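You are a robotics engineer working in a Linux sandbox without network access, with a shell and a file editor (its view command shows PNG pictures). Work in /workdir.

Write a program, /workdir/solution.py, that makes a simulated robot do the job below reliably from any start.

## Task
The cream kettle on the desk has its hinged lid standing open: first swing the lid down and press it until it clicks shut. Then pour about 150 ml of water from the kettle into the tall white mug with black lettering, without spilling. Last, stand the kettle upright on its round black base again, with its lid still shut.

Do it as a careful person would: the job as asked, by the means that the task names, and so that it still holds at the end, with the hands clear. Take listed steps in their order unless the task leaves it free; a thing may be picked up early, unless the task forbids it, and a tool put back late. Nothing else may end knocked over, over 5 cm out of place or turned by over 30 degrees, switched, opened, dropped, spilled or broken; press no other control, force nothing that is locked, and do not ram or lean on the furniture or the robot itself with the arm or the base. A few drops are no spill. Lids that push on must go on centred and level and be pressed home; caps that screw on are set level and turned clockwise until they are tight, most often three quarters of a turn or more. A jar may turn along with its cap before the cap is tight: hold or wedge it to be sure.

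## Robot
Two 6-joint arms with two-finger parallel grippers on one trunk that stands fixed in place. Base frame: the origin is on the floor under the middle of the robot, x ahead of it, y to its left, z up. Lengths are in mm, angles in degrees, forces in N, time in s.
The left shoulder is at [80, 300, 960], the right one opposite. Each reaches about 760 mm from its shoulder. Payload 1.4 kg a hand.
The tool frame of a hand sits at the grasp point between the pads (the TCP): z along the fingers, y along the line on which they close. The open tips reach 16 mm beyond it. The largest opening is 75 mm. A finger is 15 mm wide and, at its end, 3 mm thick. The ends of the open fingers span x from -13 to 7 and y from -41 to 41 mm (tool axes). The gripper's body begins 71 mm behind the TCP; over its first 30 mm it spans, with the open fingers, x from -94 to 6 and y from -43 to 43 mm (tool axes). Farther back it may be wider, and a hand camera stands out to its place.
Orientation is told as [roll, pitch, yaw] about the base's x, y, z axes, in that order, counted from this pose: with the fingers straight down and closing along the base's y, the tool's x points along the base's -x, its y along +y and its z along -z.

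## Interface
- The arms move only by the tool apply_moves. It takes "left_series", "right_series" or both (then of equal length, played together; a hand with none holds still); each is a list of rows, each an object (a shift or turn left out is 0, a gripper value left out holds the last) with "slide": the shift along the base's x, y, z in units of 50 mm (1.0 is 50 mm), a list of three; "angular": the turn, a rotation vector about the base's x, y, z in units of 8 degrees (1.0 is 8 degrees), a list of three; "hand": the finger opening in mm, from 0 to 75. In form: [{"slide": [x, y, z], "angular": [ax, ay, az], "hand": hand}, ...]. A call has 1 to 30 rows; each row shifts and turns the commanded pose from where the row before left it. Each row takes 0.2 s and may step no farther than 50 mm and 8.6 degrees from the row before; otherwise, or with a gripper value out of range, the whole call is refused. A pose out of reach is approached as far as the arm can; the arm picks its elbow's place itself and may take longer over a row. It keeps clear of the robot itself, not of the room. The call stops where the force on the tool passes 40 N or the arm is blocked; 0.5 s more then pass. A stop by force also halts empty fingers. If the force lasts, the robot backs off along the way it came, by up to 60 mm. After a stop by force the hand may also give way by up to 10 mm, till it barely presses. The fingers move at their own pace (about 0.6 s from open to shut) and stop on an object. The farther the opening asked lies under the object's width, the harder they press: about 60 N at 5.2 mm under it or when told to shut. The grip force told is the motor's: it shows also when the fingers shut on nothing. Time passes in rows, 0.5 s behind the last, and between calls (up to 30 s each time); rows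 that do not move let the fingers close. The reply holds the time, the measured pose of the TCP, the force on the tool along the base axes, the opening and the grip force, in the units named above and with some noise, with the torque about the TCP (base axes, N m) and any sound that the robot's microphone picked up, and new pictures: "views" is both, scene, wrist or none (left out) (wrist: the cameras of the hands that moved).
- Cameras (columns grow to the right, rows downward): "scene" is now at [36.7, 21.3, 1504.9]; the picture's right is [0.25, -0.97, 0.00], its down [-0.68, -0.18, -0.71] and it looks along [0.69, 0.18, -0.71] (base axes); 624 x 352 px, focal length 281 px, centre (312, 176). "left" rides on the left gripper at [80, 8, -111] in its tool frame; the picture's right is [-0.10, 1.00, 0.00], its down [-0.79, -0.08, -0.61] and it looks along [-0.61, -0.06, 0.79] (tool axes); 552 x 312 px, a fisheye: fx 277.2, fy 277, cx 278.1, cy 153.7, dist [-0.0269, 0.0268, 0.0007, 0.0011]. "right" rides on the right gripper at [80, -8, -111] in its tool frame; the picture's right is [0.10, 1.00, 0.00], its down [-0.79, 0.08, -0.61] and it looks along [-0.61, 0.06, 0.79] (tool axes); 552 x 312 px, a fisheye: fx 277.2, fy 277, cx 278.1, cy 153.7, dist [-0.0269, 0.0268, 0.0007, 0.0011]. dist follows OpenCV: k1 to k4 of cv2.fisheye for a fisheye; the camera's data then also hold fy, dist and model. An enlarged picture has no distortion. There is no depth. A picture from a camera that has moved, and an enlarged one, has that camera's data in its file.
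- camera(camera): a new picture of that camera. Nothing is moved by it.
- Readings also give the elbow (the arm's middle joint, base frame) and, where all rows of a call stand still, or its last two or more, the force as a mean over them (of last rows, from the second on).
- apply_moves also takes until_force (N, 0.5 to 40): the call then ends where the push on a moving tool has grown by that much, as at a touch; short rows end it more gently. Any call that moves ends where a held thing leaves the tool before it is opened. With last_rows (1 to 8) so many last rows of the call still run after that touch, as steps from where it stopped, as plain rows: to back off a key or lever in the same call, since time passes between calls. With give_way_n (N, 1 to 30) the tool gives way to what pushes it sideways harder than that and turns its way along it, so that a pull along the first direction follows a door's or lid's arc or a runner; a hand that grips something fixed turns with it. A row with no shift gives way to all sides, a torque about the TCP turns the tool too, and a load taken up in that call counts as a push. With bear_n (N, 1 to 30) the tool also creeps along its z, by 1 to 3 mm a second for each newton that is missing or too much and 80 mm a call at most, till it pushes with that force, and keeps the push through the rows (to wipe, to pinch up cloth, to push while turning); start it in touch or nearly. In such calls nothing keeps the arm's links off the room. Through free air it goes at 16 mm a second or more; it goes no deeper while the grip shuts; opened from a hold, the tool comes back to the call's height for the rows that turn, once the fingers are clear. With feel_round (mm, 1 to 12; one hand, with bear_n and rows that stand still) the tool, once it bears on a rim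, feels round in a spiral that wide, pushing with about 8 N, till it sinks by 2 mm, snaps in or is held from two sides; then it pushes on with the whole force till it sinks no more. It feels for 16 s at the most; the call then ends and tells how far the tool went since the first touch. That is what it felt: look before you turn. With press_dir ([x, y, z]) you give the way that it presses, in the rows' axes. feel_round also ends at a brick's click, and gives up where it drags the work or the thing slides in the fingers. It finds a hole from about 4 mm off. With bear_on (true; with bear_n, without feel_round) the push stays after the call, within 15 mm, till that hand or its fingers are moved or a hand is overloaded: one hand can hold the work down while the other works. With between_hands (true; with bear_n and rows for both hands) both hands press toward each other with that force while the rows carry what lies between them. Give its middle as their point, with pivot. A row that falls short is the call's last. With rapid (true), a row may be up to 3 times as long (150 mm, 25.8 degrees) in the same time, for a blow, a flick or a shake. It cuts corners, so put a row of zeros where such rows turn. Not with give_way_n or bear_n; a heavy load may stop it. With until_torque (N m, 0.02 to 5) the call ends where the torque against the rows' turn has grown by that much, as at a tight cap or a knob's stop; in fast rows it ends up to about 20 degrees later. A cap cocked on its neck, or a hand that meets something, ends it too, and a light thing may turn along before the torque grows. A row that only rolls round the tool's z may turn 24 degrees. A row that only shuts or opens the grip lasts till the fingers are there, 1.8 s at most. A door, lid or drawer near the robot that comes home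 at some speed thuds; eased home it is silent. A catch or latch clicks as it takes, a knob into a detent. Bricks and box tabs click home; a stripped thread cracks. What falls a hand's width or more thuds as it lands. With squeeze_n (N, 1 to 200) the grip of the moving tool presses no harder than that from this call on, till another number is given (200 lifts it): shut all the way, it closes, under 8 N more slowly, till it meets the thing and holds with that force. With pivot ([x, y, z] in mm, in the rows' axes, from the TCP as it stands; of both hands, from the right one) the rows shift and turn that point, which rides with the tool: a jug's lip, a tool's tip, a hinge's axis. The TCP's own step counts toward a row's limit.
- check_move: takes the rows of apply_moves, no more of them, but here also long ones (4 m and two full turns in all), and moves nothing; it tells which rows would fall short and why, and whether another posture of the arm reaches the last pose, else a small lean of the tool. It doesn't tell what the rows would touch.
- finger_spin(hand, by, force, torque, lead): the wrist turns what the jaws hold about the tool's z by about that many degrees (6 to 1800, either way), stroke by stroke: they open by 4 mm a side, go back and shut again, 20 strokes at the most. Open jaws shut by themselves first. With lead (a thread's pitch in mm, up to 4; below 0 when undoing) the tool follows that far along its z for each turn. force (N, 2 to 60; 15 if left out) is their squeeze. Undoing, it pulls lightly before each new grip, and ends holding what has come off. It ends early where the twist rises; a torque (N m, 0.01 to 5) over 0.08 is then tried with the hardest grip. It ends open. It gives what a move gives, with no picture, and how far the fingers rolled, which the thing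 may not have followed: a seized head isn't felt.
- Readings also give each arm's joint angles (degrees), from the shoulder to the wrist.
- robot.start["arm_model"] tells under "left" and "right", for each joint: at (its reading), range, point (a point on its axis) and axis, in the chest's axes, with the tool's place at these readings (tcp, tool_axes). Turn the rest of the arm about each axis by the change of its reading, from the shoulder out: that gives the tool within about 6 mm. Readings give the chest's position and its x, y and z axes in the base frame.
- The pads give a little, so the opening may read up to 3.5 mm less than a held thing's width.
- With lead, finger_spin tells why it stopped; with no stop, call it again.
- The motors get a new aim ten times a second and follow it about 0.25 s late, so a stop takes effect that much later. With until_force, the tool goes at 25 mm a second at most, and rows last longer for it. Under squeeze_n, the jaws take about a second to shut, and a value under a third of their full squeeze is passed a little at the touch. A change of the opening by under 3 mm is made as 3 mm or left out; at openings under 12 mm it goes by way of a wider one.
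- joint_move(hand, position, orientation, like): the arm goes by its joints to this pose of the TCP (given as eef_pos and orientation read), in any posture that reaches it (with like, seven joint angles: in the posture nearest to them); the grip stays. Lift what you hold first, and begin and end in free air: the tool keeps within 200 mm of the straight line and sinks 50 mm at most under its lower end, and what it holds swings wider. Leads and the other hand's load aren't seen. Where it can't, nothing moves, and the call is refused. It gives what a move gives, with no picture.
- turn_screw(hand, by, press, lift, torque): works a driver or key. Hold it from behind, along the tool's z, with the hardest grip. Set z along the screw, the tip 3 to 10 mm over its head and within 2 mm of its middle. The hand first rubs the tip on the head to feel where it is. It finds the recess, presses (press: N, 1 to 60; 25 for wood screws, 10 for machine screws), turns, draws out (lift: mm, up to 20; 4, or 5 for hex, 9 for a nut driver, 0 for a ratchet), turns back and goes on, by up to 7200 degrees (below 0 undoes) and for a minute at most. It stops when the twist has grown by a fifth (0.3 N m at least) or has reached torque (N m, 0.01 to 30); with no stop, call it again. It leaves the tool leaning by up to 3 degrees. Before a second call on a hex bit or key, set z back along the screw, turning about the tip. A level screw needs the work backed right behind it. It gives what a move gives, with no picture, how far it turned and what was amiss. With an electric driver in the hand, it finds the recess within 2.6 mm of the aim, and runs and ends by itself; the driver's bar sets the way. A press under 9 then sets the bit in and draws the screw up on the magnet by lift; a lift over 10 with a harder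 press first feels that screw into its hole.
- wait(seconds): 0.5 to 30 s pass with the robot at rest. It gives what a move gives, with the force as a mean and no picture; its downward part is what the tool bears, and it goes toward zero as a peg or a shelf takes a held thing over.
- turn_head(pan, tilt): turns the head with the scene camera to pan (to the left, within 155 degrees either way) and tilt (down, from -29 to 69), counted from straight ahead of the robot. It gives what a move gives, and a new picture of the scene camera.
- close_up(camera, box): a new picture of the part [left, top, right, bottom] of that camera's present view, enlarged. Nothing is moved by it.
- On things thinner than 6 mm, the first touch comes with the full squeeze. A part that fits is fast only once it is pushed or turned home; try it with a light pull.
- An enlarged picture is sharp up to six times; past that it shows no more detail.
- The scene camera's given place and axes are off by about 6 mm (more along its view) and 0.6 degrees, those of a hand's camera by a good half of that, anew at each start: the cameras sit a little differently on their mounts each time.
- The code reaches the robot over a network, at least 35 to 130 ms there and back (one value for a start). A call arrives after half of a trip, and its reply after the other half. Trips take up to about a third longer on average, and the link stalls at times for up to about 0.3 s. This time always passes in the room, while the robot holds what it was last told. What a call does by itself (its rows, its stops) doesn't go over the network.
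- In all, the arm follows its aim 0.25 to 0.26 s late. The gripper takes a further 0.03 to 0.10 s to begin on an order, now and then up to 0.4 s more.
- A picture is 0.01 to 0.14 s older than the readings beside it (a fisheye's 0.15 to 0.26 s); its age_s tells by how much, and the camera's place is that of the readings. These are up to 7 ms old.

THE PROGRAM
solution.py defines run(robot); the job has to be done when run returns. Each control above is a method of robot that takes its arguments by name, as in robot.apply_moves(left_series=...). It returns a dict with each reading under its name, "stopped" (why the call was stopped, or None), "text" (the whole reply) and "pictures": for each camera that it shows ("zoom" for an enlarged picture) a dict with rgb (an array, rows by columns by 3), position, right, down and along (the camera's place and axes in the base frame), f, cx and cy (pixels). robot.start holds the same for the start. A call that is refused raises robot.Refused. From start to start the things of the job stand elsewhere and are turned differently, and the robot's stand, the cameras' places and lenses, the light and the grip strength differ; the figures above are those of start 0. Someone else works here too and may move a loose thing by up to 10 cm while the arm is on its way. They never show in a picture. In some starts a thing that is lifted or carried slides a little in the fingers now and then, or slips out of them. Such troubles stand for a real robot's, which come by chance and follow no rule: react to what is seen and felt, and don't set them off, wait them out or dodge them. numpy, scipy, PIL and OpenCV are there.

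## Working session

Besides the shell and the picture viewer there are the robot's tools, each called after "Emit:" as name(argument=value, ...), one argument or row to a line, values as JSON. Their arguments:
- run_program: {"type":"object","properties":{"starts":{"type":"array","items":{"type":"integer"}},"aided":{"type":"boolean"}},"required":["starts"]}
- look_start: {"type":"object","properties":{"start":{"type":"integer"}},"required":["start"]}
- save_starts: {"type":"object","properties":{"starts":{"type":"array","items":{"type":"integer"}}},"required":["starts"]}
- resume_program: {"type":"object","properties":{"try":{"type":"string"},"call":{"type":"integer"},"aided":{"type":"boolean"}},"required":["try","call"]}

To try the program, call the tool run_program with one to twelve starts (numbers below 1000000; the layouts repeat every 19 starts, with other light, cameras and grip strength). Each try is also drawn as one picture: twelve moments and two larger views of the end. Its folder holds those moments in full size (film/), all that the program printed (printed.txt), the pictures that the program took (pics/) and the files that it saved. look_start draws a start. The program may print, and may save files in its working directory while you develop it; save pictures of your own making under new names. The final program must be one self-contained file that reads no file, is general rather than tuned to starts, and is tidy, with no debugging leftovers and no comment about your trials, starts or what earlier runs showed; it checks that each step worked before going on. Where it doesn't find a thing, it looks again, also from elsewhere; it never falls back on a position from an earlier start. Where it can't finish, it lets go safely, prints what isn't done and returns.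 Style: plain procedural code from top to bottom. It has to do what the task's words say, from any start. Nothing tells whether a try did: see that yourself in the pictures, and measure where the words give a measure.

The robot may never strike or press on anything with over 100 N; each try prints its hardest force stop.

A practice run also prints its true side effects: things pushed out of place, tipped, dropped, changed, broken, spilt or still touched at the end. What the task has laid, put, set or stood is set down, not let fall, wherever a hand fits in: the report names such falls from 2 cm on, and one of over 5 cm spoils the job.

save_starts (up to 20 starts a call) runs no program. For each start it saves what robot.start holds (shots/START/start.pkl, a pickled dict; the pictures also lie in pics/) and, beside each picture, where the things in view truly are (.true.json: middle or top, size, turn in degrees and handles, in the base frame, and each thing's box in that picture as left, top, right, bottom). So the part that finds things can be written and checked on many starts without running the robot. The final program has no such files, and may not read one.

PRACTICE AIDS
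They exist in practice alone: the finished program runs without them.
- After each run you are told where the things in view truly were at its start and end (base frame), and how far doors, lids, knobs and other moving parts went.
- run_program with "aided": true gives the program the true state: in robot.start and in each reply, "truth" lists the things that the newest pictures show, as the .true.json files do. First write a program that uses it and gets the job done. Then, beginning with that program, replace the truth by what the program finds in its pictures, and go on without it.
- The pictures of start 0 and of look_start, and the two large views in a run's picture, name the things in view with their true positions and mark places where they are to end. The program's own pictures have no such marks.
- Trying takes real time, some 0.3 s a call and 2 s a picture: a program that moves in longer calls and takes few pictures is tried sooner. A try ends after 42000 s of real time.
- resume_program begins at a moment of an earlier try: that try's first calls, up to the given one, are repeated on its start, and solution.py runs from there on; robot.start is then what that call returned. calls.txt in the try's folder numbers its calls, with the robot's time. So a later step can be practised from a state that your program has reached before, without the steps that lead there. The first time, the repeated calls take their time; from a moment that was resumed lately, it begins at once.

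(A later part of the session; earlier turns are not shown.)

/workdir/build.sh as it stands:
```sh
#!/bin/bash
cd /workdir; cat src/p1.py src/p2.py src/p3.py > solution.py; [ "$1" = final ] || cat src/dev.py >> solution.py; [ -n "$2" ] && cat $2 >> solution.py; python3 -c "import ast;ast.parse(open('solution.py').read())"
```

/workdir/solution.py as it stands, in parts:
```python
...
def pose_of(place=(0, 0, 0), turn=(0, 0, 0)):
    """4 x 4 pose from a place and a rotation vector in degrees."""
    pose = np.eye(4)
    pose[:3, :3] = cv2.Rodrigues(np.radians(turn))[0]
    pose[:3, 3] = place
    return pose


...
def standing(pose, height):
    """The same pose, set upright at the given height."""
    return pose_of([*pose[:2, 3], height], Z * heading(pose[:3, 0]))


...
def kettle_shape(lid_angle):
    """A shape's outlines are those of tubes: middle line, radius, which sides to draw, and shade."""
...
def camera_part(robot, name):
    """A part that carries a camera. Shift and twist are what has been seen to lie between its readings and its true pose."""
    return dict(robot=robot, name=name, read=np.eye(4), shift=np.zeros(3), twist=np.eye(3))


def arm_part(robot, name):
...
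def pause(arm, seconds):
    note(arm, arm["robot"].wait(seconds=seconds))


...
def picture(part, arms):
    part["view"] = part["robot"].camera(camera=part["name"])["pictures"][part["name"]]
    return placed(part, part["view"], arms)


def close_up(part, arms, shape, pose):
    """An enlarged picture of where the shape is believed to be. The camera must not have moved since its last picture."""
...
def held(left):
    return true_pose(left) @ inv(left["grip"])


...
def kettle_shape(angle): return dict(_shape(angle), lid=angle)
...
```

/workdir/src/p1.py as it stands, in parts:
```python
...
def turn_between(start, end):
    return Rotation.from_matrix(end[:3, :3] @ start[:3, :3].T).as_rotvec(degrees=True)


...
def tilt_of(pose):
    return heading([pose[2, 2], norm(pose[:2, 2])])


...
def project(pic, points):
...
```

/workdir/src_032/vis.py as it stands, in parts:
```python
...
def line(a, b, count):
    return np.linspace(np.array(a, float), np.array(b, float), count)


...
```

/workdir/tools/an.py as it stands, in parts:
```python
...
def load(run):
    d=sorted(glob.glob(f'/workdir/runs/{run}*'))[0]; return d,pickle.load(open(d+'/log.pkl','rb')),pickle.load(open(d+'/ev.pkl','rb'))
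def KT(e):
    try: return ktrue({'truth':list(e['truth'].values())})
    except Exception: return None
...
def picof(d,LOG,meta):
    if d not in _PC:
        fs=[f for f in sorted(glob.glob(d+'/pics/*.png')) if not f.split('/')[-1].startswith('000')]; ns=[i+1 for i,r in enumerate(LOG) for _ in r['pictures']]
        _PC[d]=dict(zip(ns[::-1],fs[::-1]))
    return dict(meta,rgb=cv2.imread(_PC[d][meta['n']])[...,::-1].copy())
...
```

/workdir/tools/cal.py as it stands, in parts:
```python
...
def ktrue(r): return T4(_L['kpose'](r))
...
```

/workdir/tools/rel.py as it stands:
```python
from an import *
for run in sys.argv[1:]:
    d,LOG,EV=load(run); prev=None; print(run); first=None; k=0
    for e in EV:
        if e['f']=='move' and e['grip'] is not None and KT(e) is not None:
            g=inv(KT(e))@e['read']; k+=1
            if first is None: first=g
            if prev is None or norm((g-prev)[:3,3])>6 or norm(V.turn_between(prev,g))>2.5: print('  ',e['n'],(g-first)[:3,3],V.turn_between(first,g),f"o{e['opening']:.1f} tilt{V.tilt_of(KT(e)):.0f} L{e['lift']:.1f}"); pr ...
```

Emit:
run_program(
  starts=[8,9,10,11],
  aided=true,
)

```text
start 8: the program ran to its end; ended at 133 s after 165 calls; force stops 0; side effects: kettle base was pushed out of place; picture: runs/035_start8/film.png
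truly, at the start (base frame, mm): kettle lid middle [578.0, 82.0, 1022.0], turned to 81.7 degrees (shut 0.0, open 82.0); kettle middle [593.0, 98.0, 864.0], turned -135.0 degrees; tall mug middle [462.0, -81.0, 813.0], turned 163.0 degrees; word block middle [453.0, -318.0, 957.0], turned -135.0 degrees; kettle switch middle [508.0, 149.0, 788.0], turned to 0.0 degrees (shut 0.0, open 14.0); sequin jar middle [516.0, -368.0, 983.0], turned -135.0 degrees; sealed sequin tube middle [516.0, -368.0, 976.0], turned -135.0 degrees; sequin jar lid middle [516.0, -368.0, 1062.0], turned -135.0 degrees; kettle base middle [615.0, 120.0, 761.0], turned -135.0 degrees; sequin jar middle [544.0, -453.0, 983.0], turned -135.0 degrees; sealed sequin tube middle [544.0, -453.0, 976.0], turned -135.0 degrees; desk top right drawer middle [566.0, 125.0, 636.0], slid to 0.0 (shut 0.0, open 330.0); sequin jar lid middle [544.0, -453.0, 1062.0], turned -135.0 degrees; paper holder middle [477.0, -534.0, 1025.0], turned -135.0 degrees; banded paper bundle middle [506.0, -503.0, 1063.0], turned -135.0 degrees; banded paper bundle middle [486.0, -523.0, 1063.0], turned -135.0 degrees
truly, at the end (base frame, mm): kettle lid middle [563.0, 78.0, 949.0], turned to -0.0 degrees (shut 0.0, open 82.0); kettle middle [535.0, 82.0, 848.0], turned 172.0 degrees; tall mug middle [457.0, -81.0, 813.0], turned 171.0 degrees; kettle base top [755.0, 33.0, 767.0], turned 18.0 degrees; kettle switch middle [524.0, 181.0, 772.0], turned to 0.0 degrees (shut 0.0, open 14.0); sequin jar lid middle [516.0, -368.0, 1062.0], turned -135.0 degrees; word block middle [453.0, -318.0, 957.0], turned -135.0 degrees; sealed sequin tube middle [516.0, -368.0, 976.0], turned -135.0 degrees; sequin jar middle [516.0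, -368.0, 983.0], turned -135.0 degrees; sequin jar lid middle [544.0, -453.0, 1062.0], turned -135.0 degrees; banded paper bundle middle [506.0, -503.0, 1063.0], turned -135.0 degrees; sealed sequin tube middle [544.0, -453.0, 976.0], turned -135.0 degrees; sequin jar middle [544.0, -453.0, 983.0], turned -135.0 degrees; banded paper bundle middle [486.0, -523.0, 1063.0], turned -135.0 degrees; kettle base middle [755.0, 33.0, 762.0], turned -102.0 degrees; banded paper bundle middle [467.0, -543.0, 1063.0], turned -135.0 degrees
truly, parts that move: kettle lid turns from 0 (shut) to 82 (open) degrees: 81.7 at the start, -0 to 81.7 on the way, -0 at the end; kettle switch turns from 0 (shut) to 14 (open) degrees: 0 at the start, 0 to 0 on the way, 0 at the end; desk top right drawer slides from 0 (shut) to 330 (open) mm: 0 at the start, 0 to 0 on the way, 0 at the end
Trouble: the kettle was not seen in the hand.
Trouble: the kettle was not seen in the hand.
Trouble: the kettle was not seen in the hand.
Trouble: the kettle was not seen in the hand.
Trouble: the base was not found.
Trouble: the kettle was not seen in the hand.
Not done: pouring 150 ml into the mug, standing the kettle on its base

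start 9: the program ran to its end; ended at 139 s after 189 calls; force stops 0; side effects: none; picture: runs/035_start9/film.png
truly, at the start (base frame, mm): kettle lid middle [613.0, 47.0, 1022.0], turned to 81.7 degrees (shut 0.0, open 82.0); kettle middle [628.0, 63.0, 864.0], turned -135.0 degrees; tall mug middle [492.0, -128.0, 813.0], turned 116.0 degrees; word block middle [488.0, -354.0, 957.0], turned -135.0 degrees; kettle switch middle [543.0, 114.0, 788.0], turned to 0.0 degrees (shut 0.0, open 14.0); sequin jar middle [552.0, -403.0, 983.0], turned -135.0 degrees; sealed sequin tube middle [552.0, -403.0, 976.0], turned -135.0 degrees; sequin jar lid middle [552.0, -403.0, 1062.0], turned -135.0 degrees; sequin jar middle [580.0, -488.0, 983.0], turned -135.0 degrees; sealed sequin tube middle [580.0, -488.0, 976.0], turned -135.0 degrees; kettle base middle [651.0, 85.0, 761.0], turned -135.0 degrees; paper holder middle [513.0, -569.0, 1025.0], turned -135.0 degrees; sequin jar lid middle [580.0, -488.0, 1062.0], turned -135.0 degrees; banded paper bundle middle [542.0, -539.0, 1063.0], turned -135.0 degrees; banded paper bundle middle [522.0, -559.0, 1063.0], turned -135.0 degrees; desk top right drawer middle [601.0, 90.0, 636.0], slid to 0.0 (shut 0.0, open 330.0)
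truly, at the end (base frame, mm): kettle lid middle [648.0, 82.0, 965.0], turned to -0.0 degrees (shut 0.0, open 82.0); kettle middle [628.0, 62.0, 864.0], turned -134.0 degrees; tall mug middle [492.0, -128.0, 813.0], turned 117.0 degrees; kettle switch middle [542.0, 112.0, 788.0], turned to 0.0 degrees (shut 0.0, open 14.0); sequin jar lid middle [552.0, -403.0, 1062.0], turned -135.0 degrees; kettle base middle [651.0, 85.0, 761.0], turned -135.0 degrees; word block middle [488.0, -354.0, 957.0], turned -135.0 degrees; sealed sequin tube middle [552.0, -403.0, 976.0], turned -135.0 degrees; sequin jar middle [552.0, -403.0, 983.0], turned -135.0 degrees; sequin jar lid middle [580.0, -488.0, 1062.0], turned -135.0 degrees; banded paper bundle middle [542.0, -539.0, 1063.0], turned -135.0 degrees; sealed sequin tube middle [580.0, -488.0, 976.0], turned -135.0 degrees; sequin jar middle [580.0, -488.0, 983.0], turned -135.0 degrees; banded paper bundle middle [522.0, -559.0, 1063.0], turned -135.0 degrees; banded paper bundle middle [502.0, -578.0, 1063.0], turned -135.0 degrees; banded paper bundle middle [482.0, -598.0, 1063.0], turned -135.0 degrees
truly, parts that move: kettle lid turns from 0 (shut) to 82 (open) degrees: 81.7 at the start, -0 to 81.7 on the way, -0 at the end; kettle switch turns from 0 (shut) to 14 (open) degrees: 0 at the start, 0 to 0 on the way, 0 at the end; desk top right drawer slides from 0 (shut) to 330 (open) mm: 0 at the start, 0 to 0 on the way, 0 at the end
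The mug holds about 149 ml.

start 10: the program ran to its end; ended at 133 s after 195 calls; force stops 0; side effects: none; picture: runs/035_start10/film.png
truly, at the start (base frame, mm): kettle lid middle [578.0, 82.0, 1022.0], turned to 81.7 degrees (shut 0.0, open 82.0); kettle middle [593.0, 98.0, 864.0], turned -135.0 degrees; tall mug middle [507.0, -167.0, 813.0], turned 141.0 degrees; word block middle [453.0, -318.0, 957.0], turned -135.0 degrees; kettle switch middle [508.0, 149.0, 788.0], turned to 0.0 degrees (shut 0.0, open 14.0); sequin jar middle [516.0, -368.0, 983.0], turned -135.0 degrees; sealed sequin tube middle [516.0, -368.0, 976.0], turned -135.0 degrees; kettle base middle [615.0, 120.0, 761.0], turned -135.0 degrees; sequin jar lid middle [516.0, -368.0, 1062.0], turned -135.0 degrees; sequin jar middle [544.0, -453.0, 983.0], turned -135.0 degrees; sealed sequin tube middle [544.0, -453.0, 976.0], turned -135.0 degrees; desk top right drawer middle [566.0, 125.0, 636.0], slid to 0.0 (shut 0.0, open 330.0); sequin jar lid middle [544.0, -453.0, 1062.0], turned -135.0 degrees; paper holder middle [477.0, -534.0, 1025.0], turned -135.0 degrees; banded paper bundle middle [506.0, -503.0, 1063.0], turned -135.0 degrees; banded paper bundle middle [486.0, -523.0, 1063.0], turned -135.0 degrees
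truly, at the end (base frame, mm): kettle lid middle [613.0, 118.0, 965.0], turned to -0.0 degrees (shut 0.0, open 82.0); kettle middle [593.0, 98.0, 864.0], turned -135.0 degrees; tall mug middle [507.0, -167.0, 813.0], turned 141.0 degrees; kettle switch middle [508.0, 149.0, 788.0], turned to 0.0 degrees (shut 0.0, open 14.0); sequin jar lid middle [516.0, -368.0, 1062.0], turned -135.0 degrees; sequin jar lid middle [544.0, -453.0, 1062.0], turned -135.0 degrees; kettle base middle [615.0, 120.0, 761.0], turned -135.0 degrees; sealed sequin tube middle [516.0, -368.0, 976.0], turned -135.0 degrees; sequin jar middle [516.0, -368.0, 983.0], turned -135.0 degrees; banded paper bundle middle [506.0, -503.0, 1063.0], turned -135.0 degrees; word block middle [453.0, -318.0, 957.0], turned -135.0 degrees; banded paper bundle middle [486.0, -523.0, 1063.0], turned -135.0 degrees; sealed sequin tube middle [544.0, -453.0, 976.0], turned -135.0 degrees; sequin jar middle [544.0, -453.0, 983.0], turned -135.0 degrees; banded paper bundle middle [467.0, -543.0, 1063.0], turned -135.0 degrees; banded paper bundle middle [447.0, -563.0, 1063.0], turned -135.0 degrees
truly, parts that move: kettle lid turns from 0 (shut) to 82 (open) degrees: 81.7 at the start, -0 to 81.7 on the way, -0 at the end; kettle switch turns from 0 (shut) to 14 (open) degrees: 0 at the start, 0 to 0 on the way, 0 at the end; desk top right drawer slides from 0 (shut) to 330 (open) mm: 0 at the start, 0 to 0 on the way, 0 at the end
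The mug holds about 162 ml.

start 11: the program ran to its end; ended at 140 s after 212 calls; force stops 0; side effects: none; picture: runs/035_start11/film.png
truly, at the start (base frame, mm): kettle lid middle [649.0, 82.0, 1022.0], turned to 81.7 degrees (shut 0.0, open 82.0); kettle middle [664.0, 98.0, 864.0], turned -135.0 degrees; tall mug middle [554.0, -165.0, 813.0], turned -45.0 degrees; word block middle [523.0, -318.0, 957.0], turned -135.0 degrees; kettle switch middle [578.0, 149.0, 788.0], turned to 0.0 degrees (shut 0.0, open 14.0); sequin jar middle [587.0, -368.0, 983.0], turned -135.0 degrees; sealed sequin tube middle [587.0, -368.0, 976.0], turned -135.0 degrees; sequin jar lid middle [587.0, -368.0, 1062.0], turned -135.0 degrees; sequin jar middle [615.0, -453.0, 983.0], turned -135.0 degrees; sealed sequin tube middle [615.0, -453.0, 976.0], turned -135.0 degrees; kettle base middle [686.0, 120.0, 761.0], turned -135.0 degrees; paper holder middle [548.0, -534.0, 1025.0], turned -135.0 degrees; banded paper bundle middle [537.0, -543.0, 1063.0], turned -135.0 degrees; banded paper bundle middle [557.0, -523.0, 1063.0], turned -135.0 degrees; banded paper bundle middle [518.0, -563.0, 1063.0], turned -135.0 degrees; banded paper bundle middle [577.0, -503.0, 1063.0], turned -135.0 degrees
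truly, at the end (base frame, mm): kettle lid middle [686.0, 115.0, 965.0], turned to -0.0 degrees (shut 0.0, open 82.0); kettle middle [666.0, 96.0, 864.0], turned -136.0 degrees; tall mug middle [554.0, -165.0, 813.0], turned -45.0 degrees; kettle switch middle [581.0, 148.0, 788.0], turned to 0.0 degrees (shut 0.0, open 14.0); sequin jar lid middle [587.0, -368.0, 1062.0], turned -135.0 degrees; kettle base middle [686.0, 120.0, 761.0], turned -135.0 degrees; sequin jar lid middle [615.0, -453.0, 1062.0], turned -135.0 degrees; sealed sequin tube middle [587.0, -368.0, 976.0], turned -135.0 degrees; sequin jar middle [587.0, -368.0, 983.0], turned -135.0 degrees; word block middle [523.0, -318.0, 957.0], turned -135.0 degrees; banded paper bundle middle [577.0, -503.0, 1063.0], turned -135.0 degrees; banded paper bundle middle [557.0, -523.0, 1063.0], turned -135.0 degrees; sealed sequin tube middle [615.0, -453.0, 976.0], turned -135.0 degrees; sequin jar middle [615.0, -453.0, 983.0], turned -135.0 degrees; banded paper bundle middle [537.0, -543.0, 1063.0], turned -135.0 degrees; banded paper bundle middle [518.0, -563.0, 1063.0], turned -135.0 degrees
truly, parts that move: kettle lid turns from 0 (shut) to 82 (open) degrees: 81.7 at the start, -0 to 81.7 on the way, -0 at the end; kettle switch turns from 0 (shut) to 14 (open) degrees: 0 at the start, 0 to 0 on the way, 0 at the end; desk top right drawer slides from 0 (shut) to 330 (open) mm: 0 at the start, 0 to 0 on the way, 0 at the end
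The mug holds about 143 ml.
```

View /workdir/runs/035_start8/film.png

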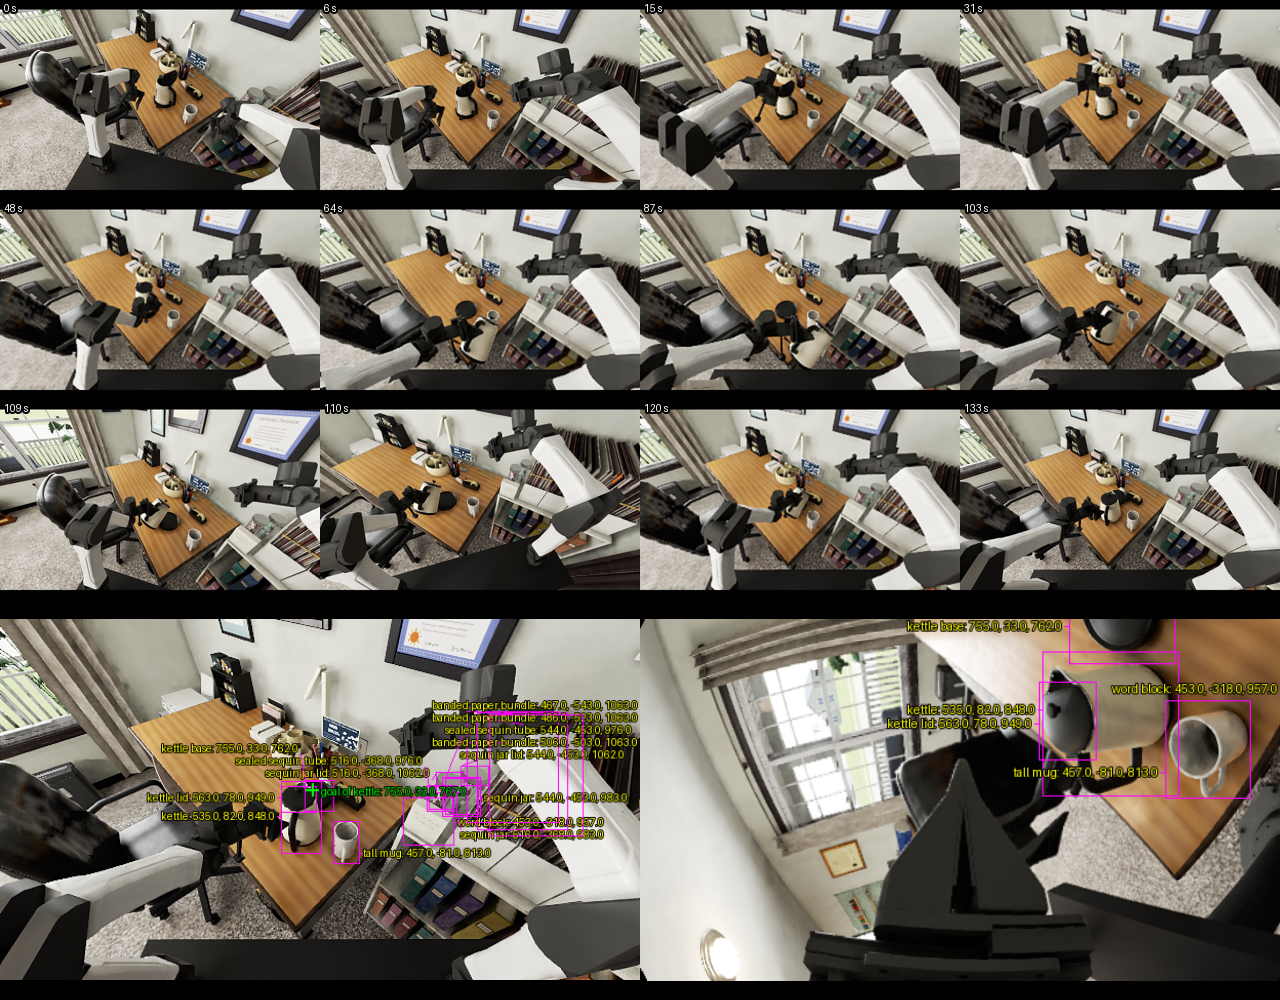

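```bash
cd /workdir/tools; python3 an.py 035_start8 fm 28 82 | cut -c1-170; python3 rel.py 035_start8 | head -20
```

```text
28 shut 26.1 l L-3.0 o0 miss [-2.8 -0.1  4.7] 0.4 lid 2.5 F [-1.9, 0.5, 5.6] 
29 shut 26.9 l L-6.0 o0 miss [-2.5  0.6  3.3] 0.4 lid 2.4 F [-8.4, 2.4, 3.9] 
30 shut 27.6 l L-9.0 o0 miss [-2.9  0.3  1.6] 0.5 lid 2.2 F [-7.5, 1.6, 8.0] 
31 shut 28.4 l L-12.0 o0 miss [-3.8  0.9 -2.3] 0.9 lid -0.0 F [3.0, -2.1, 15.4] click
32 shut 29.3 l L0.0 o0 miss [ 0.3  0.5 -6. ] 0.8 lid -0.0 F [-10.8, 2.8, -5.4] click
33 shut 30.4 l L0.0 o0 miss [ 2.4  0.8 -7. ] 0.7 lid -0.0 F [8.5, -1.2, 1.6] click
34 shut 31.2 l L0.0 o0 miss [-1.4  0.5 -4.7] 0.8 lid -0.0 F [1.9, 0.1, -0.5] click
35 shut 32.0 l L0.0 o0 miss [ 1.8 -0.9  1.1] 0.7 lid -0.0 F [1.6, -0.6, 0.1] click
36 shut 33.1 l L0.0 o0 miss [-0.7  0.3  1.6] 0.3 lid -0.0 F [4.1, -0.8, 1.7] click
38 take 35.7 l L0.0 o44 miss [ 0.3 -1.   1.3] 0.6 lid -0.0 F [3.4, -2.2, 1.7] click
40 take 36.9 kettle 0 f=277 sc=0.60 cpu=0.23 vs guess [-6.1 -3.9 29.2] [-1.1 -0.4 -1.6] vs truth [-4.1 -9.3 -0.8] [-1.1 -0.4 -1.4]
41 take 38.3 l L0.0 o44 miss [0.3 2.2 1. ] 0.5 lid -0.0 F [-1.8, 1.3, 1.6] click
43 take 39.6 kettle 0 f=277 sc=0.62 cpu=0.11 vs guess [-1.6 -6.2 10. ] [-1.8 -0.6 -0.7] vs truth [-5.7 -9.5  3.7] [-1.8 -0.6 -0.5]
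44 take 40.6 l L0.0 o44 miss [ 2.  -0.8  2.9] 0.6 lid -0.0 F [-4.3, 1.6, 3.6] click
45 take 41.4 l L0.0 o44 miss [ 1.4 -1.3  4.2] 0.7 lid -0.0 F [-3.9, 2.0, 3.5] click
46 take 42.3 l L0.0 o44 miss [-0.2  2.  -0.9] 0.1 lid -0.0 F [-5.2, 3.7, 2.8] click
48 take 44.6 l L5.5 o20 miss [1.4 0.7 3.4] 0.6 lip [1.9 5.3 1.7] foot [5.3 5.6 0.8] [ 0.5 -0.5  1.8] tilt 0.7
49 take 45.5 l L11.0 o20 miss [ -0.3   0.1 -14.9] 1.2 lip [  2.3   1.6 -21. ] foot [ -0.7   6.4 -21.3] [1.8 1.2 1.4] tilt 2.2
50 take 46.2 l L11.0 o20 miss [-2.9  1.4 -9.7] 1.8 lip [  1.9   1.2 -17.4] foot [ -4.5   6.8 -17. ] [1.9 2.1 1. ] tilt 2.9
51 take 47.0 l L11.5 o20 miss [-1.8  0.5 -4.5] 0.8 lip [  1.3   1.  -12.3] foot [ -2.1   5.2 -12.4] [1.5 1.3 1. ] tilt 2.0
52 take 47.9 l L11.6 o20 miss [-1.   0.3  1.2] 0.2 lip [ 1.3  1.  -6.3] foot [ 0.1  3.4 -6.6] [0.9 0.6 1. ] tilt 1.1
53 take 48.7 l L11.8 o33 miss [ 4.6  1.9 10.4] 2.3 lip [ 19.6   4.8 -43.9] foot [-16.7 -15.  -24. ] [-6.  11.2  0.2] tilt 12.7
54 - 49.6 l L11.3 o21 miss [ -4.5  -2.  -11.9] 2.6 lip [  50.  -182.2 -118.5] foot [-30.6 -47.5 -58.4] [  8.9  28.2 -51.3] tilt 34.2
55 - 50.5 l L11.7 o21 miss [ 2.4  2.5 -4.7] 1.4 lip [  37.  -181.2 -100.4] foot [-29.2 -40.9 -44. ] [  4.2  23.2 -52.7] tilt 37.1
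56 - 51.3 l L11.9 o21 miss [ 0.5 -0.2  5.2] 2.2 lip [   9.9 -195.1  -80.2] foot [-37.5 -31.5 -23.4] [  2.6  20.6 -57.2] tilt 43.0
57 - 52.2 l L11.3 o21 miss [-1.3 -1.2 -0.1] 1.4 lip [ -17.1 -203.   -75.3] foot [-47.5 -24.6 -19.9] [ -2.   18.3 -60.1] tilt 49.2
58 - 53.1 l L10.9 o21 miss [1.7 1.2 7.7] 2.5 lip [ -41.1 -204.3  -52.3] foot [-45.4  -3.3  -4.6] [ -3.8  15.3 -64.7] tilt 54.3
61 - 55.9 mug None f=277 sc=0.64 cpu=0.13 vs guess [21.8 14.1 19.7] [ 0.7 -1.4  0. ] vs truth [12.2  6.7 19.7] [ 0.7 -1.4  0. ]
62 - 55.9 mug None f=773 sc=0.64 cpu=0.06 vs guess [-0.3 -0.7  1.1] [ 0.6 -0.4  0.1] vs truth [11.9  6.  20.8] [ 1.3 -1.7  0.1]
63 - 57.0 l L10.3 o21 miss [0.  0.5 3.9] 2.6 lip [ -70.5 -192.   -55.3] foot [-44.2   6.6  -9.1] [  0.5  14.8 -64.2] tilt 53.2
64 - 57.9 l L9.4 o21 miss [ 1.5 -0.1  4.5] 2.3 lip [ -96.2 -177.6  -51.9] foot [-38.8  13.6  -7.1] [  1.7  14.4 -63.8] tilt 53.9
65 - 58.7 l L8.8 o21 miss [ 3.1 -0.9  2.2] 1.9 lip [-120.9 -159.2  -52.4] foot [-34.6  20.4  -7.7] [  2.9  14.4 -63.4] tilt 55.0
66 - 59.6 l L8.2 o21 miss [ 2.2 -0.9  6.8] 2.9 lip [-143.4 -139.   -42.4] foot [-26.7  25.   -2.1] [  4.1  12.8 -63.9] tilt 54.9
68 - 60.8 kettle 0 f=277 sc=0.30 cpu=0.05 vs guess [-23.5  43.3  20.6] [ 8.5 -0.2 -9.7] vs truth [49.8 89.1 50.9] [ -0.5 -18.1  53.3]
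69 - 60.8 kettle 0 f=277 sc=0.22 cpu=0.06 vs guess [-9.  47.4 30.2] [ 2.9  2.9 -2. ] vs truth [64.3 93.3 60.5] [ -2.8 -12.9  61.9]
70 - 61.9 l L7.4 o21 miss [ 2.4 -1.7 -4.2] 1.1 lip [-125.7 -162.9  -63.1] foot [-38.1  20.6 -15. ] [  4.8  14.7 -64.7] tilt 54.7
71 - 62.7 l L6.9 o21 miss [-0.9  0.9 -3.7] 0.8 lip [-104.7 -176.8  -66.9] foot [-48.4  18.  -13.2] [  2.3  17.1 -64.4] tilt 56.2
72 - 63.5 l L7.2 o21 miss [ 1.   1.1 -3.4] 1.1 lip [ -73.4 -189.7  -68.1] foot [-49.   10.2 -13.4] [ -0.4  17.5 -63.9] tilt 56.4
73 - 64.4 l L7.6 o21 miss [-1.5  0.2 -5.3] 1.3 lip [ -46.2 -199.6  -71.4] foot [-53.1   1.9 -14.6] [ -3.4  18.  -64.1] tilt 56.9
74 - 65.3 l L8.0 o21 miss [ 0.8  0.6 -1.4] 1.2 lip [ -42.9 -199.2  -66.6] foot [-50.2   0.8 -11.5] [ -3.6  17.4 -63.8] tilt 56.4
77 - 68.1 mug None f=277 sc=0.65 cpu=0.16 vs guess [-0.3  2.2 -0. ] [-0.4  0.3  0. ] vs truth [-2.7 -2.2 -0. ] [-0.5  0.2 -8. ]
78 - 68.1 mug None f=769 sc=0.64 cpu=0.06 vs guess [-0.3 -0.3  0. ] [ 0.4 -0.3 -0.1] vs truth [-3.  -2.5  0. ] [-0.  -0.  -8.1]
79 - 69.3 l L8.0 o21 miss [-1.8  1.3 -0.4] 1.2 lip [ -73.3 -189.4  -63.7] foot [-48.9   8.4 -11.3] [ -0.8  17.  -63.7] tilt 55.5
80 - 70.1 l L7.7 o21 miss [ 1.6 -0.7  4.6] 1.8 lip [ -99.4 -179.6  -53.8] foot [-41.4  12.6  -6. ] [  0.5  15.8 -64.3] tilt 55.2
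81 - 71.0 l L6.9 o21 miss [1.3 0.4 4. ] 1.2 lip [-124.8 -158.4  -51.7] foot [-38.2  21.6  -5.2] [  2.5  15.2 -63.5] tilt 55.8
82 - 71.8 l L6.9 o21 miss [ 2.  -1.8  3.3] 1.7 lip [-145.1 -138.3  -47.8] foot [-29.4  26.1  -5.1] [  4.1  13.7 -63.8] tilt 55.6
035_start8
   48 [0. 0. 0.] [0. 0. 0.] o19.6 tilt1 L5.5
   53 [3.3 2.6 7.7] [ -4.8 -14.6   1.8] o32.9 tilt13 L11.8
   54 [13.1 13.  24.4] [-27.9 -15.8  49.1] o21.3 tilt34 L11.3
   56 [11.2  6.4 23.6] [-34.3 -18.5  47. ] o21.3 tilt43 L11.9
   58 [11.1  2.7 25.3] [-42.4 -20.6  45.7] o21.1 tilt54 L10.9
   111 [ 9.6  1.9 27.8] [-40.4 -18.5  44.3] o21.3 tilt54 L7.7
   125 [13.6  7.3 27.8] [-38.  -19.6  46.6] o21.3 tilt45 L7.5
   126 [15.3  9.8 28.6] [-37.5 -23.   51.5] o21.4 tilt45 L7.6
   127 [18.  12.6 30.6] [-41.5 -31.1  59. ] o21.8 tilt49 L7.8
   137 [18.6 15.5 27.3] [-36.1 -30.6  64.2] o21.8 tilt44 L7.7
   138 [18.8 15.  26.4] [-33.1 -30.3  67.3] o21.8 tilt42 L7.5
   142 [18.3 13.  30.5] [-40.6 -34.1  66.5] o21.6 tilt49 L7.3
   143 [18.6 12.4 31.9] [-44.  -34.2  65.1] o21.4 tilt52 L6.6
   145 [16.1 12.  33.5] [-46.1 -32.   62. ] o21.6 tilt53 L6.0
   146 [14.1 11.9 34.1] [-48.2 -30.1  59.3] o21.8 tilt55 L5.9
   153 [18.4  9.5 28.2] [-48.5 -27.8  57.3] o21.8 tilt40 L-1.0
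```

```bash
cd /workdir/tools; python3 - <<'E'
from an import *
d,LOG,EV=load('035_start8')
for n in range(47,57):
    r=LOG[n-1]; print(n,r['call'],r['time_s'],'o',r['left_opening'],'g',r['left_grasp_force'],'F',r['left_wrist_force'],'T',r['left_wrist_torque'],r['left_eef_pos'],[l for l in r['text'].split('\n') if 'heard' in l or 'slip' in l or 'left the' in l])
print(LOG[52]['text'][:700])
for run in sorted(glob.glob('/workdir/runs/02[5-9]*')+glob.glob('/workdir/runs/03[0-25]*')):
    try: d,LOG,EV=load(run.split('/')[-1])
    except Exception: continue
    G=np.array([[LOG[e['n']-1]['left_grasp_force'],LOG[e['n']-1]['left_opening'],e['load']] for e in EV if e['f']=='move' and e['grip'] is not None])
    if len(G): print(run[-11:],'grip',G[:,0].min(),np.median(G[:,0]),G[:,0].max(),'open',G[:,1].min(),G[:,1].max(),'load',G[7,2].round(1))
E
```

```text
47 apply_moves 43.8 o 19.6 g 49.7 F [-3.3, 1.6, 2.7] T [-0.24, 0.32, 0.04] [539.0, 5.4, 879.6] []
48 joint_move 44.6 o 19.6 g 50.9 F [-2.6, 2.1, -5.4] T [-0.66, 0.43, 0.07] [540.4, 6.1, 883.0] []
49 joint_move 45.5 o 19.6 g 49.5 F [7.0, -3.1, -19.1] T [-1.2, 0.43, 0.01] [538.7, 5.5, 889.7] []
50 joint_move 46.2 o 19.6 g 50.0 F [6.5, -1.8, -18.8] T [-1.24, 0.49, -0.01] [536.1, 6.8, 894.9] []
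51 joint_move 47.0 o 19.6 g 49.7 F [1.8, -0.8, -18.4] T [-1.18, 0.67, -0.02] [537.2, 5.9, 900.1] []
52 joint_move 47.9 o 19.6 g 50.1 F [0.2, 0.5, -17.8] T [-1.23, 0.57, -0.06] [538.0, 5.7, 930.8] []
53 joint_move 48.7 o 32.9 g 15.1 F [0.1, 0.1, -13.1] T [-0.79, 0.36, -0.29] [543.6, 7.3, 985.0] []
54 joint_move 49.6 o 21.3 g 50.0 F [5.9, -2.1, -10.1] T [-0.27, 0.73, 0.0] [475.0, -1.6, 983.9] []
55 joint_move 50.5 o 21.3 g 50.6 F [8.0, -4.9, -13.8] T [-0.21, 0.51, 0.07] [421.4, -0.5, 1003.8] []
56 joint_move 51.3 o 21.3 g 49.9 F [6.6, -4.9, -14.1] T [-0.21, 0.31, 0.1] [363.1, -3.2, 1027.6] []
time_s: 48.7
left_eef_pos: [543.6, 7.3, 985.0]
left_orientation: [-60.7, -86.3, 17.1]
left_wrist_force: [0.1, 0.1, -13.1]
left_wrist_torque: [-0.79, 0.36, -0.29]
left_opening: 32.9
left_grasp_force: 15.1
left_joint angles: [25.8, 26.4, 0.0, 116.7, -51.1, 72.2, 2.6]
left_elbow: [184.0, 240.1, 1196.8]
right_eef_pos: [497.5, -177.2, 1236.5]
right_orientation: [-67.0, -5.6, 138.3]
right_wrist_force: [-2.4, 0.9, -1.9]
right_wrist_torque: [0.04, 0.02, -0.08]
right_opening: 0.0
right_grasp_force: 38.8
right_joint angles: [6.2, 0.8, 0.0, 74.7, 45.1, 49.8, -104.8]
right_elbow: [84.0, -296.9, 1223.9]
chest position: [0.2, -0.1, 960.0]
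chest axes: [[1.0, 0.0, -0.0002], [0.0, 1.0, -0.0001], [0.0002, 0.0
/025_start0 grip 59.2 60.0 60.7 open 19.5 20.2 load 11.7
/028_start1 grip 55.3 55.9 56.7 open 19.4 20.6 load 11.2
028_start12 grip 47.2 49.349999999999994 50.6 open 19.9 20.6 load 11.7
028_start18 grip 56.4 57.0 57.7 open 19.8 20.5 load 11.6
/028_start5 grip 54.2 55.0 55.5 open 20.2 20.5 load 12.5
031_start20 grip 55.3 55.849999999999994 56.6 open 19.1 20.3 load 12.3
031_start31 grip 49.4 50.0 50.7 open 20.2 20.2 load 12.1
031_start35 grip 50.3 51.0 51.6 open 20.1 20.1 load 11.9
031_start37 grip 56.5 57.1 57.6 open 20.1 20.5 load 12.3
/032_start2 grip 54.3 55.0 55.8 open 19.0 19.8 load 12.0
/032_start3 grip 55.4 56.1 56.6 open 20.0 20.0 load 12.8
/032_start4 grip 59.4 60.0 60.6 open 19.8 20.0 load 11.4
/032_start6 grip 57.3 58.0 58.7 open 19.9 19.9 load 11.8
/032_start7 grip 51.1 52.0 52.9 open 19.8 19.8 load 11.1
035_start10 grip 57.3 57.9 58.8 open 19.5 19.5 load 11.5
035_start11 grip 49.9 54.3 56.9 open 19.1 20.3 load 11.6
/035_start8 grip 15.1 50.0 50.9 open 19.6 32.9 load 11.9
/035_start9 grip 57.3 58.0 58.9 open 19.8 19.8 load 12.1
```

```bash
cd /workdir/tools; python3 - <<'E'
from an import *
for run in sorted(glob.glob('/workdir/runs/028*')+glob.glob('/workdir/runs/03[0-25]*')):
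    try: d,LOG,EV=load(run.split('/')[-1])
    except Exception: continue
    M=[e for e in EV if e['f']=='move' and e['grip'] is not None]
    if not M: continue
    n0=M[0]['n']; R=[(i+1,r) for i,r in enumerate(LOG) if 'left_opening' in r and n0-1<=i+1<=M[-1]['n']]
    g=np.median([r['left_grasp_force'] for _,r in R]); o=[]
    for (a,p),(b,q) in zip(R,R[1:]):
        if abs(q['left_opening']-p['left_opening'])>0.25 or abs(q['left_grasp_force']-g)>1.5: o.append(f"{b-n0}@{q['time_s']-R[0][1]['time_s']:.0f}s:o{q['left_opening']:.1f},g{q['left_grasp_force']-g:.0f}")
    G=[inv(KT(e))@e['read'] for e in M]; dv=np.array([V.turn_between(G[0],x) for x in G])
    print(run[-11:],f"o{R[0][1]['left_opening']}",*o[:9],'| rot end',dv[-8])
E
```

```text
/028_start1 o20.6 4@4s:o20.3,g-0 106@62s:o20.0,g-0 136@72s:o19.4,g-0 | rot end [-11.1   1.    0.4]
028_start12 o20.4 96@48s:o19.9,g-2 99@51s:o19.9,g-2 100@51s:o19.9,g-2 101@52s:o19.9,g-2 102@53s:o19.9,g-2 103@55s:o19.9,g-2 106@57s:o19.9,g-2 111@61s:o19.9,g-2 114@63s:o19.9,g-2 | rot end [-6.  -0.3 -7.2]
028_start18 o20.5 18@16s:o20.2,g0 37@25s:o19.8,g0 | rot end [-3.4 -0.1  2.4]
/028_start5 o20.5 114@73s:o20.2,g0 | rot end [-1.8 -0.3  2.3]
031_start20 o20.3 7@7s:o19.9,g0 48@29s:o19.5,g0 117@70s:o19.1,g-0 | rot end [-7. -1.  8.]
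031_start31 o20.2 | rot end [-1.  -0.6  0.9]
031_start35 o20.1 | rot end [-0.5 -0.3  0.6]
031_start37 o20.1 4@4s:o20.5,g0 25@19s:o20.1,g0 | rot end [-0.6 -0.1  0.7]
/032_start2 o19.8 6@6s:o19.5,g-0 | rot end [-10.4   0.5  -4.9]
/032_start3 o20.0 | rot end [-0.4 -0.   0.3]
/032_start4 o20.0 | rot end [-0.3 -0.2  0.6]
/032_start6 o19.9 | rot end [-1.8 -1.6  3.8]
/032_start7 o19.8 | rot end [-0.2 -0.1  0.2]
035_start10 o19.5 | rot end [-0.2 -0.3  0.8]
035_start11 o20.3 0@1s:o20.3,g2 1@2s:o20.3,g2 2@2s:o20.3,g2 3@3s:o20.3,g2 4@4s:o20.3,g3 5@5s:o20.3,g2 6@6s:o20.3,g2 7@7s:o20.0,g-0 116@58s:o19.6,g-2 | rot end [-9.3 -0.1 -5.3]
/035_start8 o19.6 5@5s:o32.9,g-35 6@6s:o21.3,g0 79@62s:o21.8,g0 | rot end [-46.1 -32.   62. ]
/035_start9 o19.8 | rot end [-0.5 -0.5  0.5]
```

```bash
cd /workdir && cat > tools/mkres.py <<'E'
"""mkres.py RUN N code.py : solution.py = dev build + restored state + code (defines job(head,left,right,things))"""
from an import *
import base64,subprocess
run,N,code=sys.argv[1],int(sys.argv[2]),sys.argv[3]
d,LOG,EV=load(run); st=pickle.load(open('/workdir/shots/0/start.pkl','rb'))
L=[e for e in EV if e['f']=='move' and e['arm']=='left' and e['n']<=N][-1]
F=[e for e in EV if e['f']=='find' and e['kind']=='mug'][0]; raw=list(LOG[F['pic']['n']-1]['pictures'].values())[0]
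A=lambda p:np.c_[p['right'],p['down'],p['along']]; R=A(F['pic'])@inv(A(raw))
K=[e for e in EV if e['f']=='find_kettle'][0]['out'][1]
S=dict(start={k:st[k] for k in('arm_model','chest position')},left=dict(bias=L['bias'],load=L['load'],grip=L['grip'],shift=(L['got']-L['read'])[:3,3],twist=L['got'][:3,:3]@L['read'][:3,:3].T,clicked=True),
 head=dict(twist=R,shift=F['pic']['position']-R@np.array(raw['position'])),things=dict(seat=V.standing(K@V.pose_of(V.Z*100),766),mug=V.standing([e for e in EV if e['f']=='search_desk'][1]['out'][1],750)))
subprocess.run(['/workdir/build.sh'])
open('/workdir/solution.py','a').write(f'''
import base64
S=pickle.loads(base64.b64decode({base64.b64encode(pickle.dumps(S))!r}))
def _run(robot):
    robot.start=dict(robot.start,**S['start'])
    head,left,right=camera_part(robot,"scene"),arm_part(robot,"left"),arm_part(robot,"right")
    head.update(S['head']); left.update(S['left']); job(head,left,right,S['things'])
'''+open(code).read())
E
cat > exp19.py <<'E'
def job(head,left,right,things):
    for i in range(4):
        pause(left,0.5); r=LOG[-1]; print(r['time_s'],r['left_opening'],r['left_grasp_force'],r['left_wrist_torque'],r['left_eef_pos'])
    picture(left,[left]); picture(head,[left,right]); close_up(head,[left,right],kettle_shape(0),held(left)); picture(right,[left,right])
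E
cd tools && python3 mkres.py 035_start8 53 ../exp19.py; grep -n "def kpose" -A12 lib0.py lib1.py | cut -c1-200 | head -20
```

```text
lib0.py:101:def kpose(r):
lib0.py-102-    T={t['name']:t for t in r['truth']}; a=[];b=[]
lib0.py-103-    for n,k,x in KPTS:
lib0.py-104-        if n in T and k in T[n]: a.append(x); b.append(np.ravel(T[n][k])[:3])
lib0.py-105-    if 'kettle lid' in T:
lib0.py-106-        a.append((-61,-60,199)); b.append(np.array(T['kettle lid']['pivot'])+60*np.array(T['kettle lid']['axis']))
lib0.py-107-    a=np.array(a,float); b=np.array(b,float)
lib0.py-108-    Rk=Rot.align_vectors(b-b.mean(0),a-a.mean(0))[0].as_matrix()
lib0.py-109-    return b.mean(0)-Rk@a.mean(0),Rk
lib0.py-110-def kp(r,tag=''):
lib0.py-111-    t,Rk=kpose(r); e=Rot.from_matrix(Rk).as_euler('ZYX',degrees=True)
lib0.py-112-    p,R=pose(r,'left')
lib0.py-113-    print(f"      {tag} foot={t} yaw,tilt,roll={e} inhand={R.T@(t-p)} {np.degrees(Rot.from_matrix(Rk.T@R@aim(-90,0).T).as_rotvec())}")
```

Emit:
resume_program(
  try="035_start8",
  call=53,
  aided=true,
)

```text
start 8: the program ran to its end; ended at 53 s after 8 calls; force stops 0; side effects: kettle is still touched; picture: runs/036_start8/film.png
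truly, at the start (base frame, mm): kettle lid middle [578.0, 82.0, 1022.0], turned to 81.7 degrees (shut 0.0, open 82.0); kettle middle [593.0, 98.0, 864.0], turned -135.0 degrees; tall mug middle [462.0, -81.0, 813.0], turned 163.0 degrees; word block middle [453.0, -318.0, 957.0], turned -135.0 degrees; kettle switch middle [508.0, 149.0, 788.0], turned to 0.0 degrees (shut 0.0, open 14.0); sequin jar middle [516.0, -368.0, 983.0], turned -135.0 degrees; sealed sequin tube middle [516.0, -368.0, 976.0], turned -135.0 degrees; sequin jar lid middle [516.0, -368.0, 1062.0], turned -135.0 degrees; kettle base middle [615.0, 120.0, 761.0], turned -135.0 degrees; sequin jar middle [544.0, -453.0, 983.0], turned -135.0 degrees; sealed sequin tube middle [544.0, -453.0, 976.0], turned -135.0 degrees; desk top right drawer middle [566.0, 125.0, 636.0], slid to 0.0 (shut 0.0, open 330.0); sequin jar lid middle [544.0, -453.0, 1062.0], turned -135.0 degrees; paper holder middle [477.0, -534.0, 1025.0], turned -135.0 degrees; banded paper bundle middle [506.0, -503.0, 1063.0], turned -135.0 degrees; banded paper bundle middle [486.0, -523.0, 1063.0], turned -135.0 degrees
truly, at the end (base frame, mm): kettle lid middle [665.0, -12.0, 975.0], turned to -0.0 degrees (shut 0.0, open 82.0); kettle middle [600.0, 28.0, 904.0], turned 179.0 degrees; tall mug middle [462.0, -81.0, 813.0], turned 163.0 degrees; kettle base middle [615.0, 120.0, 761.0], turned -135.0 degrees; sequin jar lid middle [516.0, -368.0, 1062.0], turned -135.0 degrees; tape dispenser middle [728.0, -120.0, 786.0], turned -130.0 degrees; word block middle [453.0, -318.0, 957.0], turned -135.0 degrees; sealed sequin tube middle [516.0, -368.0, 976.0], turned -135.0 degrees; sequin jar middle [516.0, -368.0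, 983.0], turned -135.0 degrees; sequin jar lid middle [544.0, -453.0, 1062.0], turned -135.0 degrees; tape runner middle [822.0, -27.0, 766.0], turned -55.0 degrees; banded paper bundle middle [506.0, -503.0, 1063.0], turned -135.0 degrees; sealed sequin tube middle [544.0, -453.0, 976.0], turned -135.0 degrees; sequin jar middle [544.0, -453.0, 983.0], turned -135.0 degrees; gel pen middle [901.0, -7.0, 826.0], turned -134.0 degrees; banded paper bundle middle [486.0, -523.0, 1063.0], turned -135.0 degrees
truly, parts that move: kettle lid turns from 0 (shut) to 82 (open) degrees: 81.7 at the start, -0 to 81.7 on the way, -0 at the end; kettle switch turns from 0 (shut) to 14 (open) degrees: 0 at the start, 0 to 0 on the way, -0 at the end; desk top right drawer slides from 0 (shut) to 330 (open) mm: 0 at the start, 0 to 0 on the way, 0 at the end
49.8 21.4 49.7 [-0.5, 0.64, -0.07] [539.7, 5.3, 977.0]
50.8 21.4 50.1 [-0.48, 0.56, -0.03] [539.7, 5.3, 977.0]
51.9 21.4 50.3 [-0.51, 0.63, -0.04] [539.7, 5.3, 977.0]
53.0 21.4 49.8 [-0.49, 0.58, -0.02] [539.7, 5.3, 977.0]
```

```bash
cd /workdir/tools; ls ../runs/036_start8/pics/*.png; python3 - <<'E'
from an import *
d,LOG,EV=load('036_start8'); K=ktrue(LOG[-1]) if any(t['name']=='kettle' for t in LOG[-1]['truth']) else ktrue(LOG[3]); print(K, V.tilt_of(K), 'low edge z',K[2,3]-79*np.sin(np.radians(V.tilt_of(K))))
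fs=sorted(glob.glob(d+'/pics/*.png'))[-4:]; ims=[cv2.resize(cv2.imread(f),None,fx=352/cv2.imread(f).shape[0],fy=352/cv2.imread(f).shape[0]) for f in fs]
row=lambda a:np.pad(np.hstack(a),((0,0),(0,1260-sum(x.shape[1] for x in a)),(0,0)))
cv2.imwrite('/workdir/v/o.png',np.vstack([row(ims[:2]),row(ims[2:])]))
E
```

```text
../runs/036_start8/pics/068_left.png
../runs/036_start8/pics/069_scene.png
../runs/036_start8/pics/070_zoom.png
../runs/036_start8/pics/071_right.png
[[  0.9   0.2   0.4 588.4]
 [ -0.    0.9  -0.4  65.5]
 [ -0.4   0.3   0.8 809.1]
 [  0.    0.    0.    1. ]] 33.99500491369907 low edge z 764.9506249898999
```

View /workdir/v/o.png

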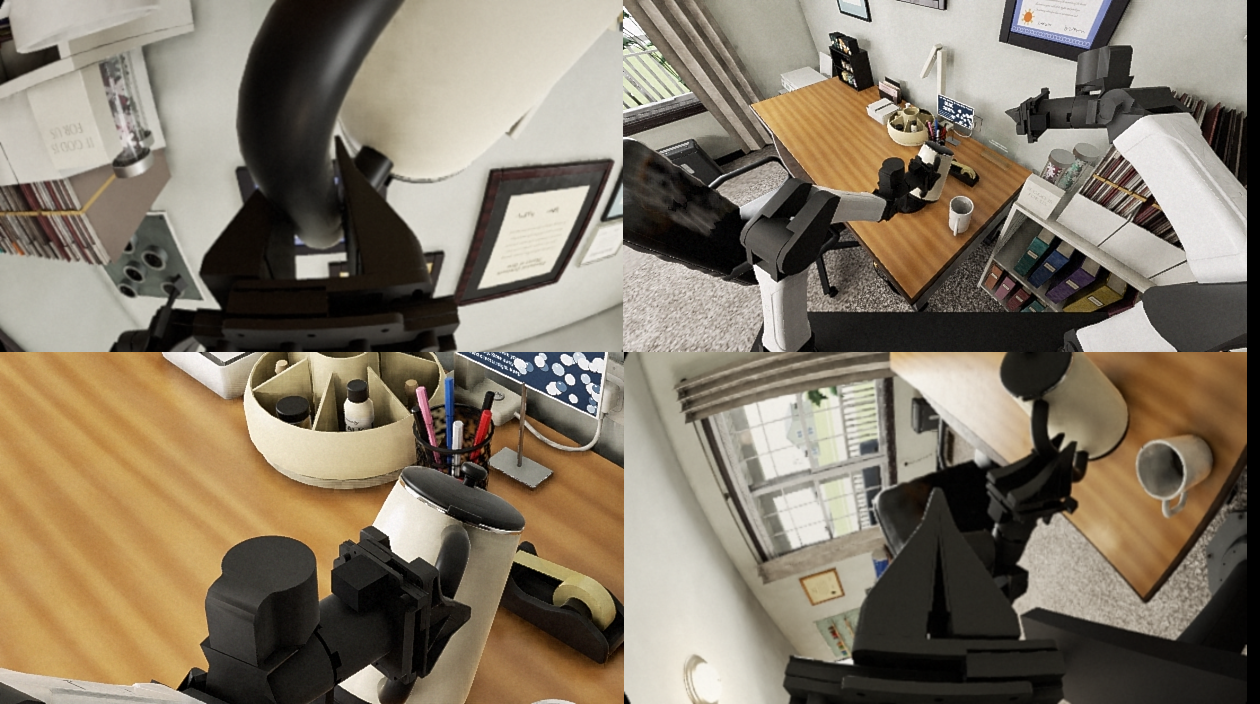

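```bash
cd /workdir/tools; python3 - <<'E'
from an import *
d,LOG,EV=load('035_start10'); F=[e for e in EV if e['f']=='find' and e['kind']=='mug'][0]; pic=picof(d,LOG,F['pic'])
xs=np.arange(1100,200,-1.5); ys=np.arange(750,-450,-1.5); P=np.stack(np.meshgrid(xs,ys,[750.],indexing='ij'),-1)[:,:,0]
im=cv2.remap(pic['rgb'],V.project(pic,P).astype(np.float32),None,cv2.INTER_LINEAR)[...,::-1].copy()
for x in range(300,1100,100): cv2.line(im,(0,int((1100-x)/1.5)),(12,int((1100-x)/1.5)),(0,0,255)); cv2.putText(im,str(x),(14,int((1100-x)/1.5)+4),0,.4,(0,0,255))
for y in range(-400,750,100): cv2.putText(im,str(y),(int((750-y)/1.5)-10,12),0,.4,(0,0,255))
cv2.circle(im,(int((750-120)/1.5),int((1100-615)/1.5)),59,(0,255,0))
cv2.imwrite('/workdir/v/o.png',im)
E
```

```text
(no output)
```

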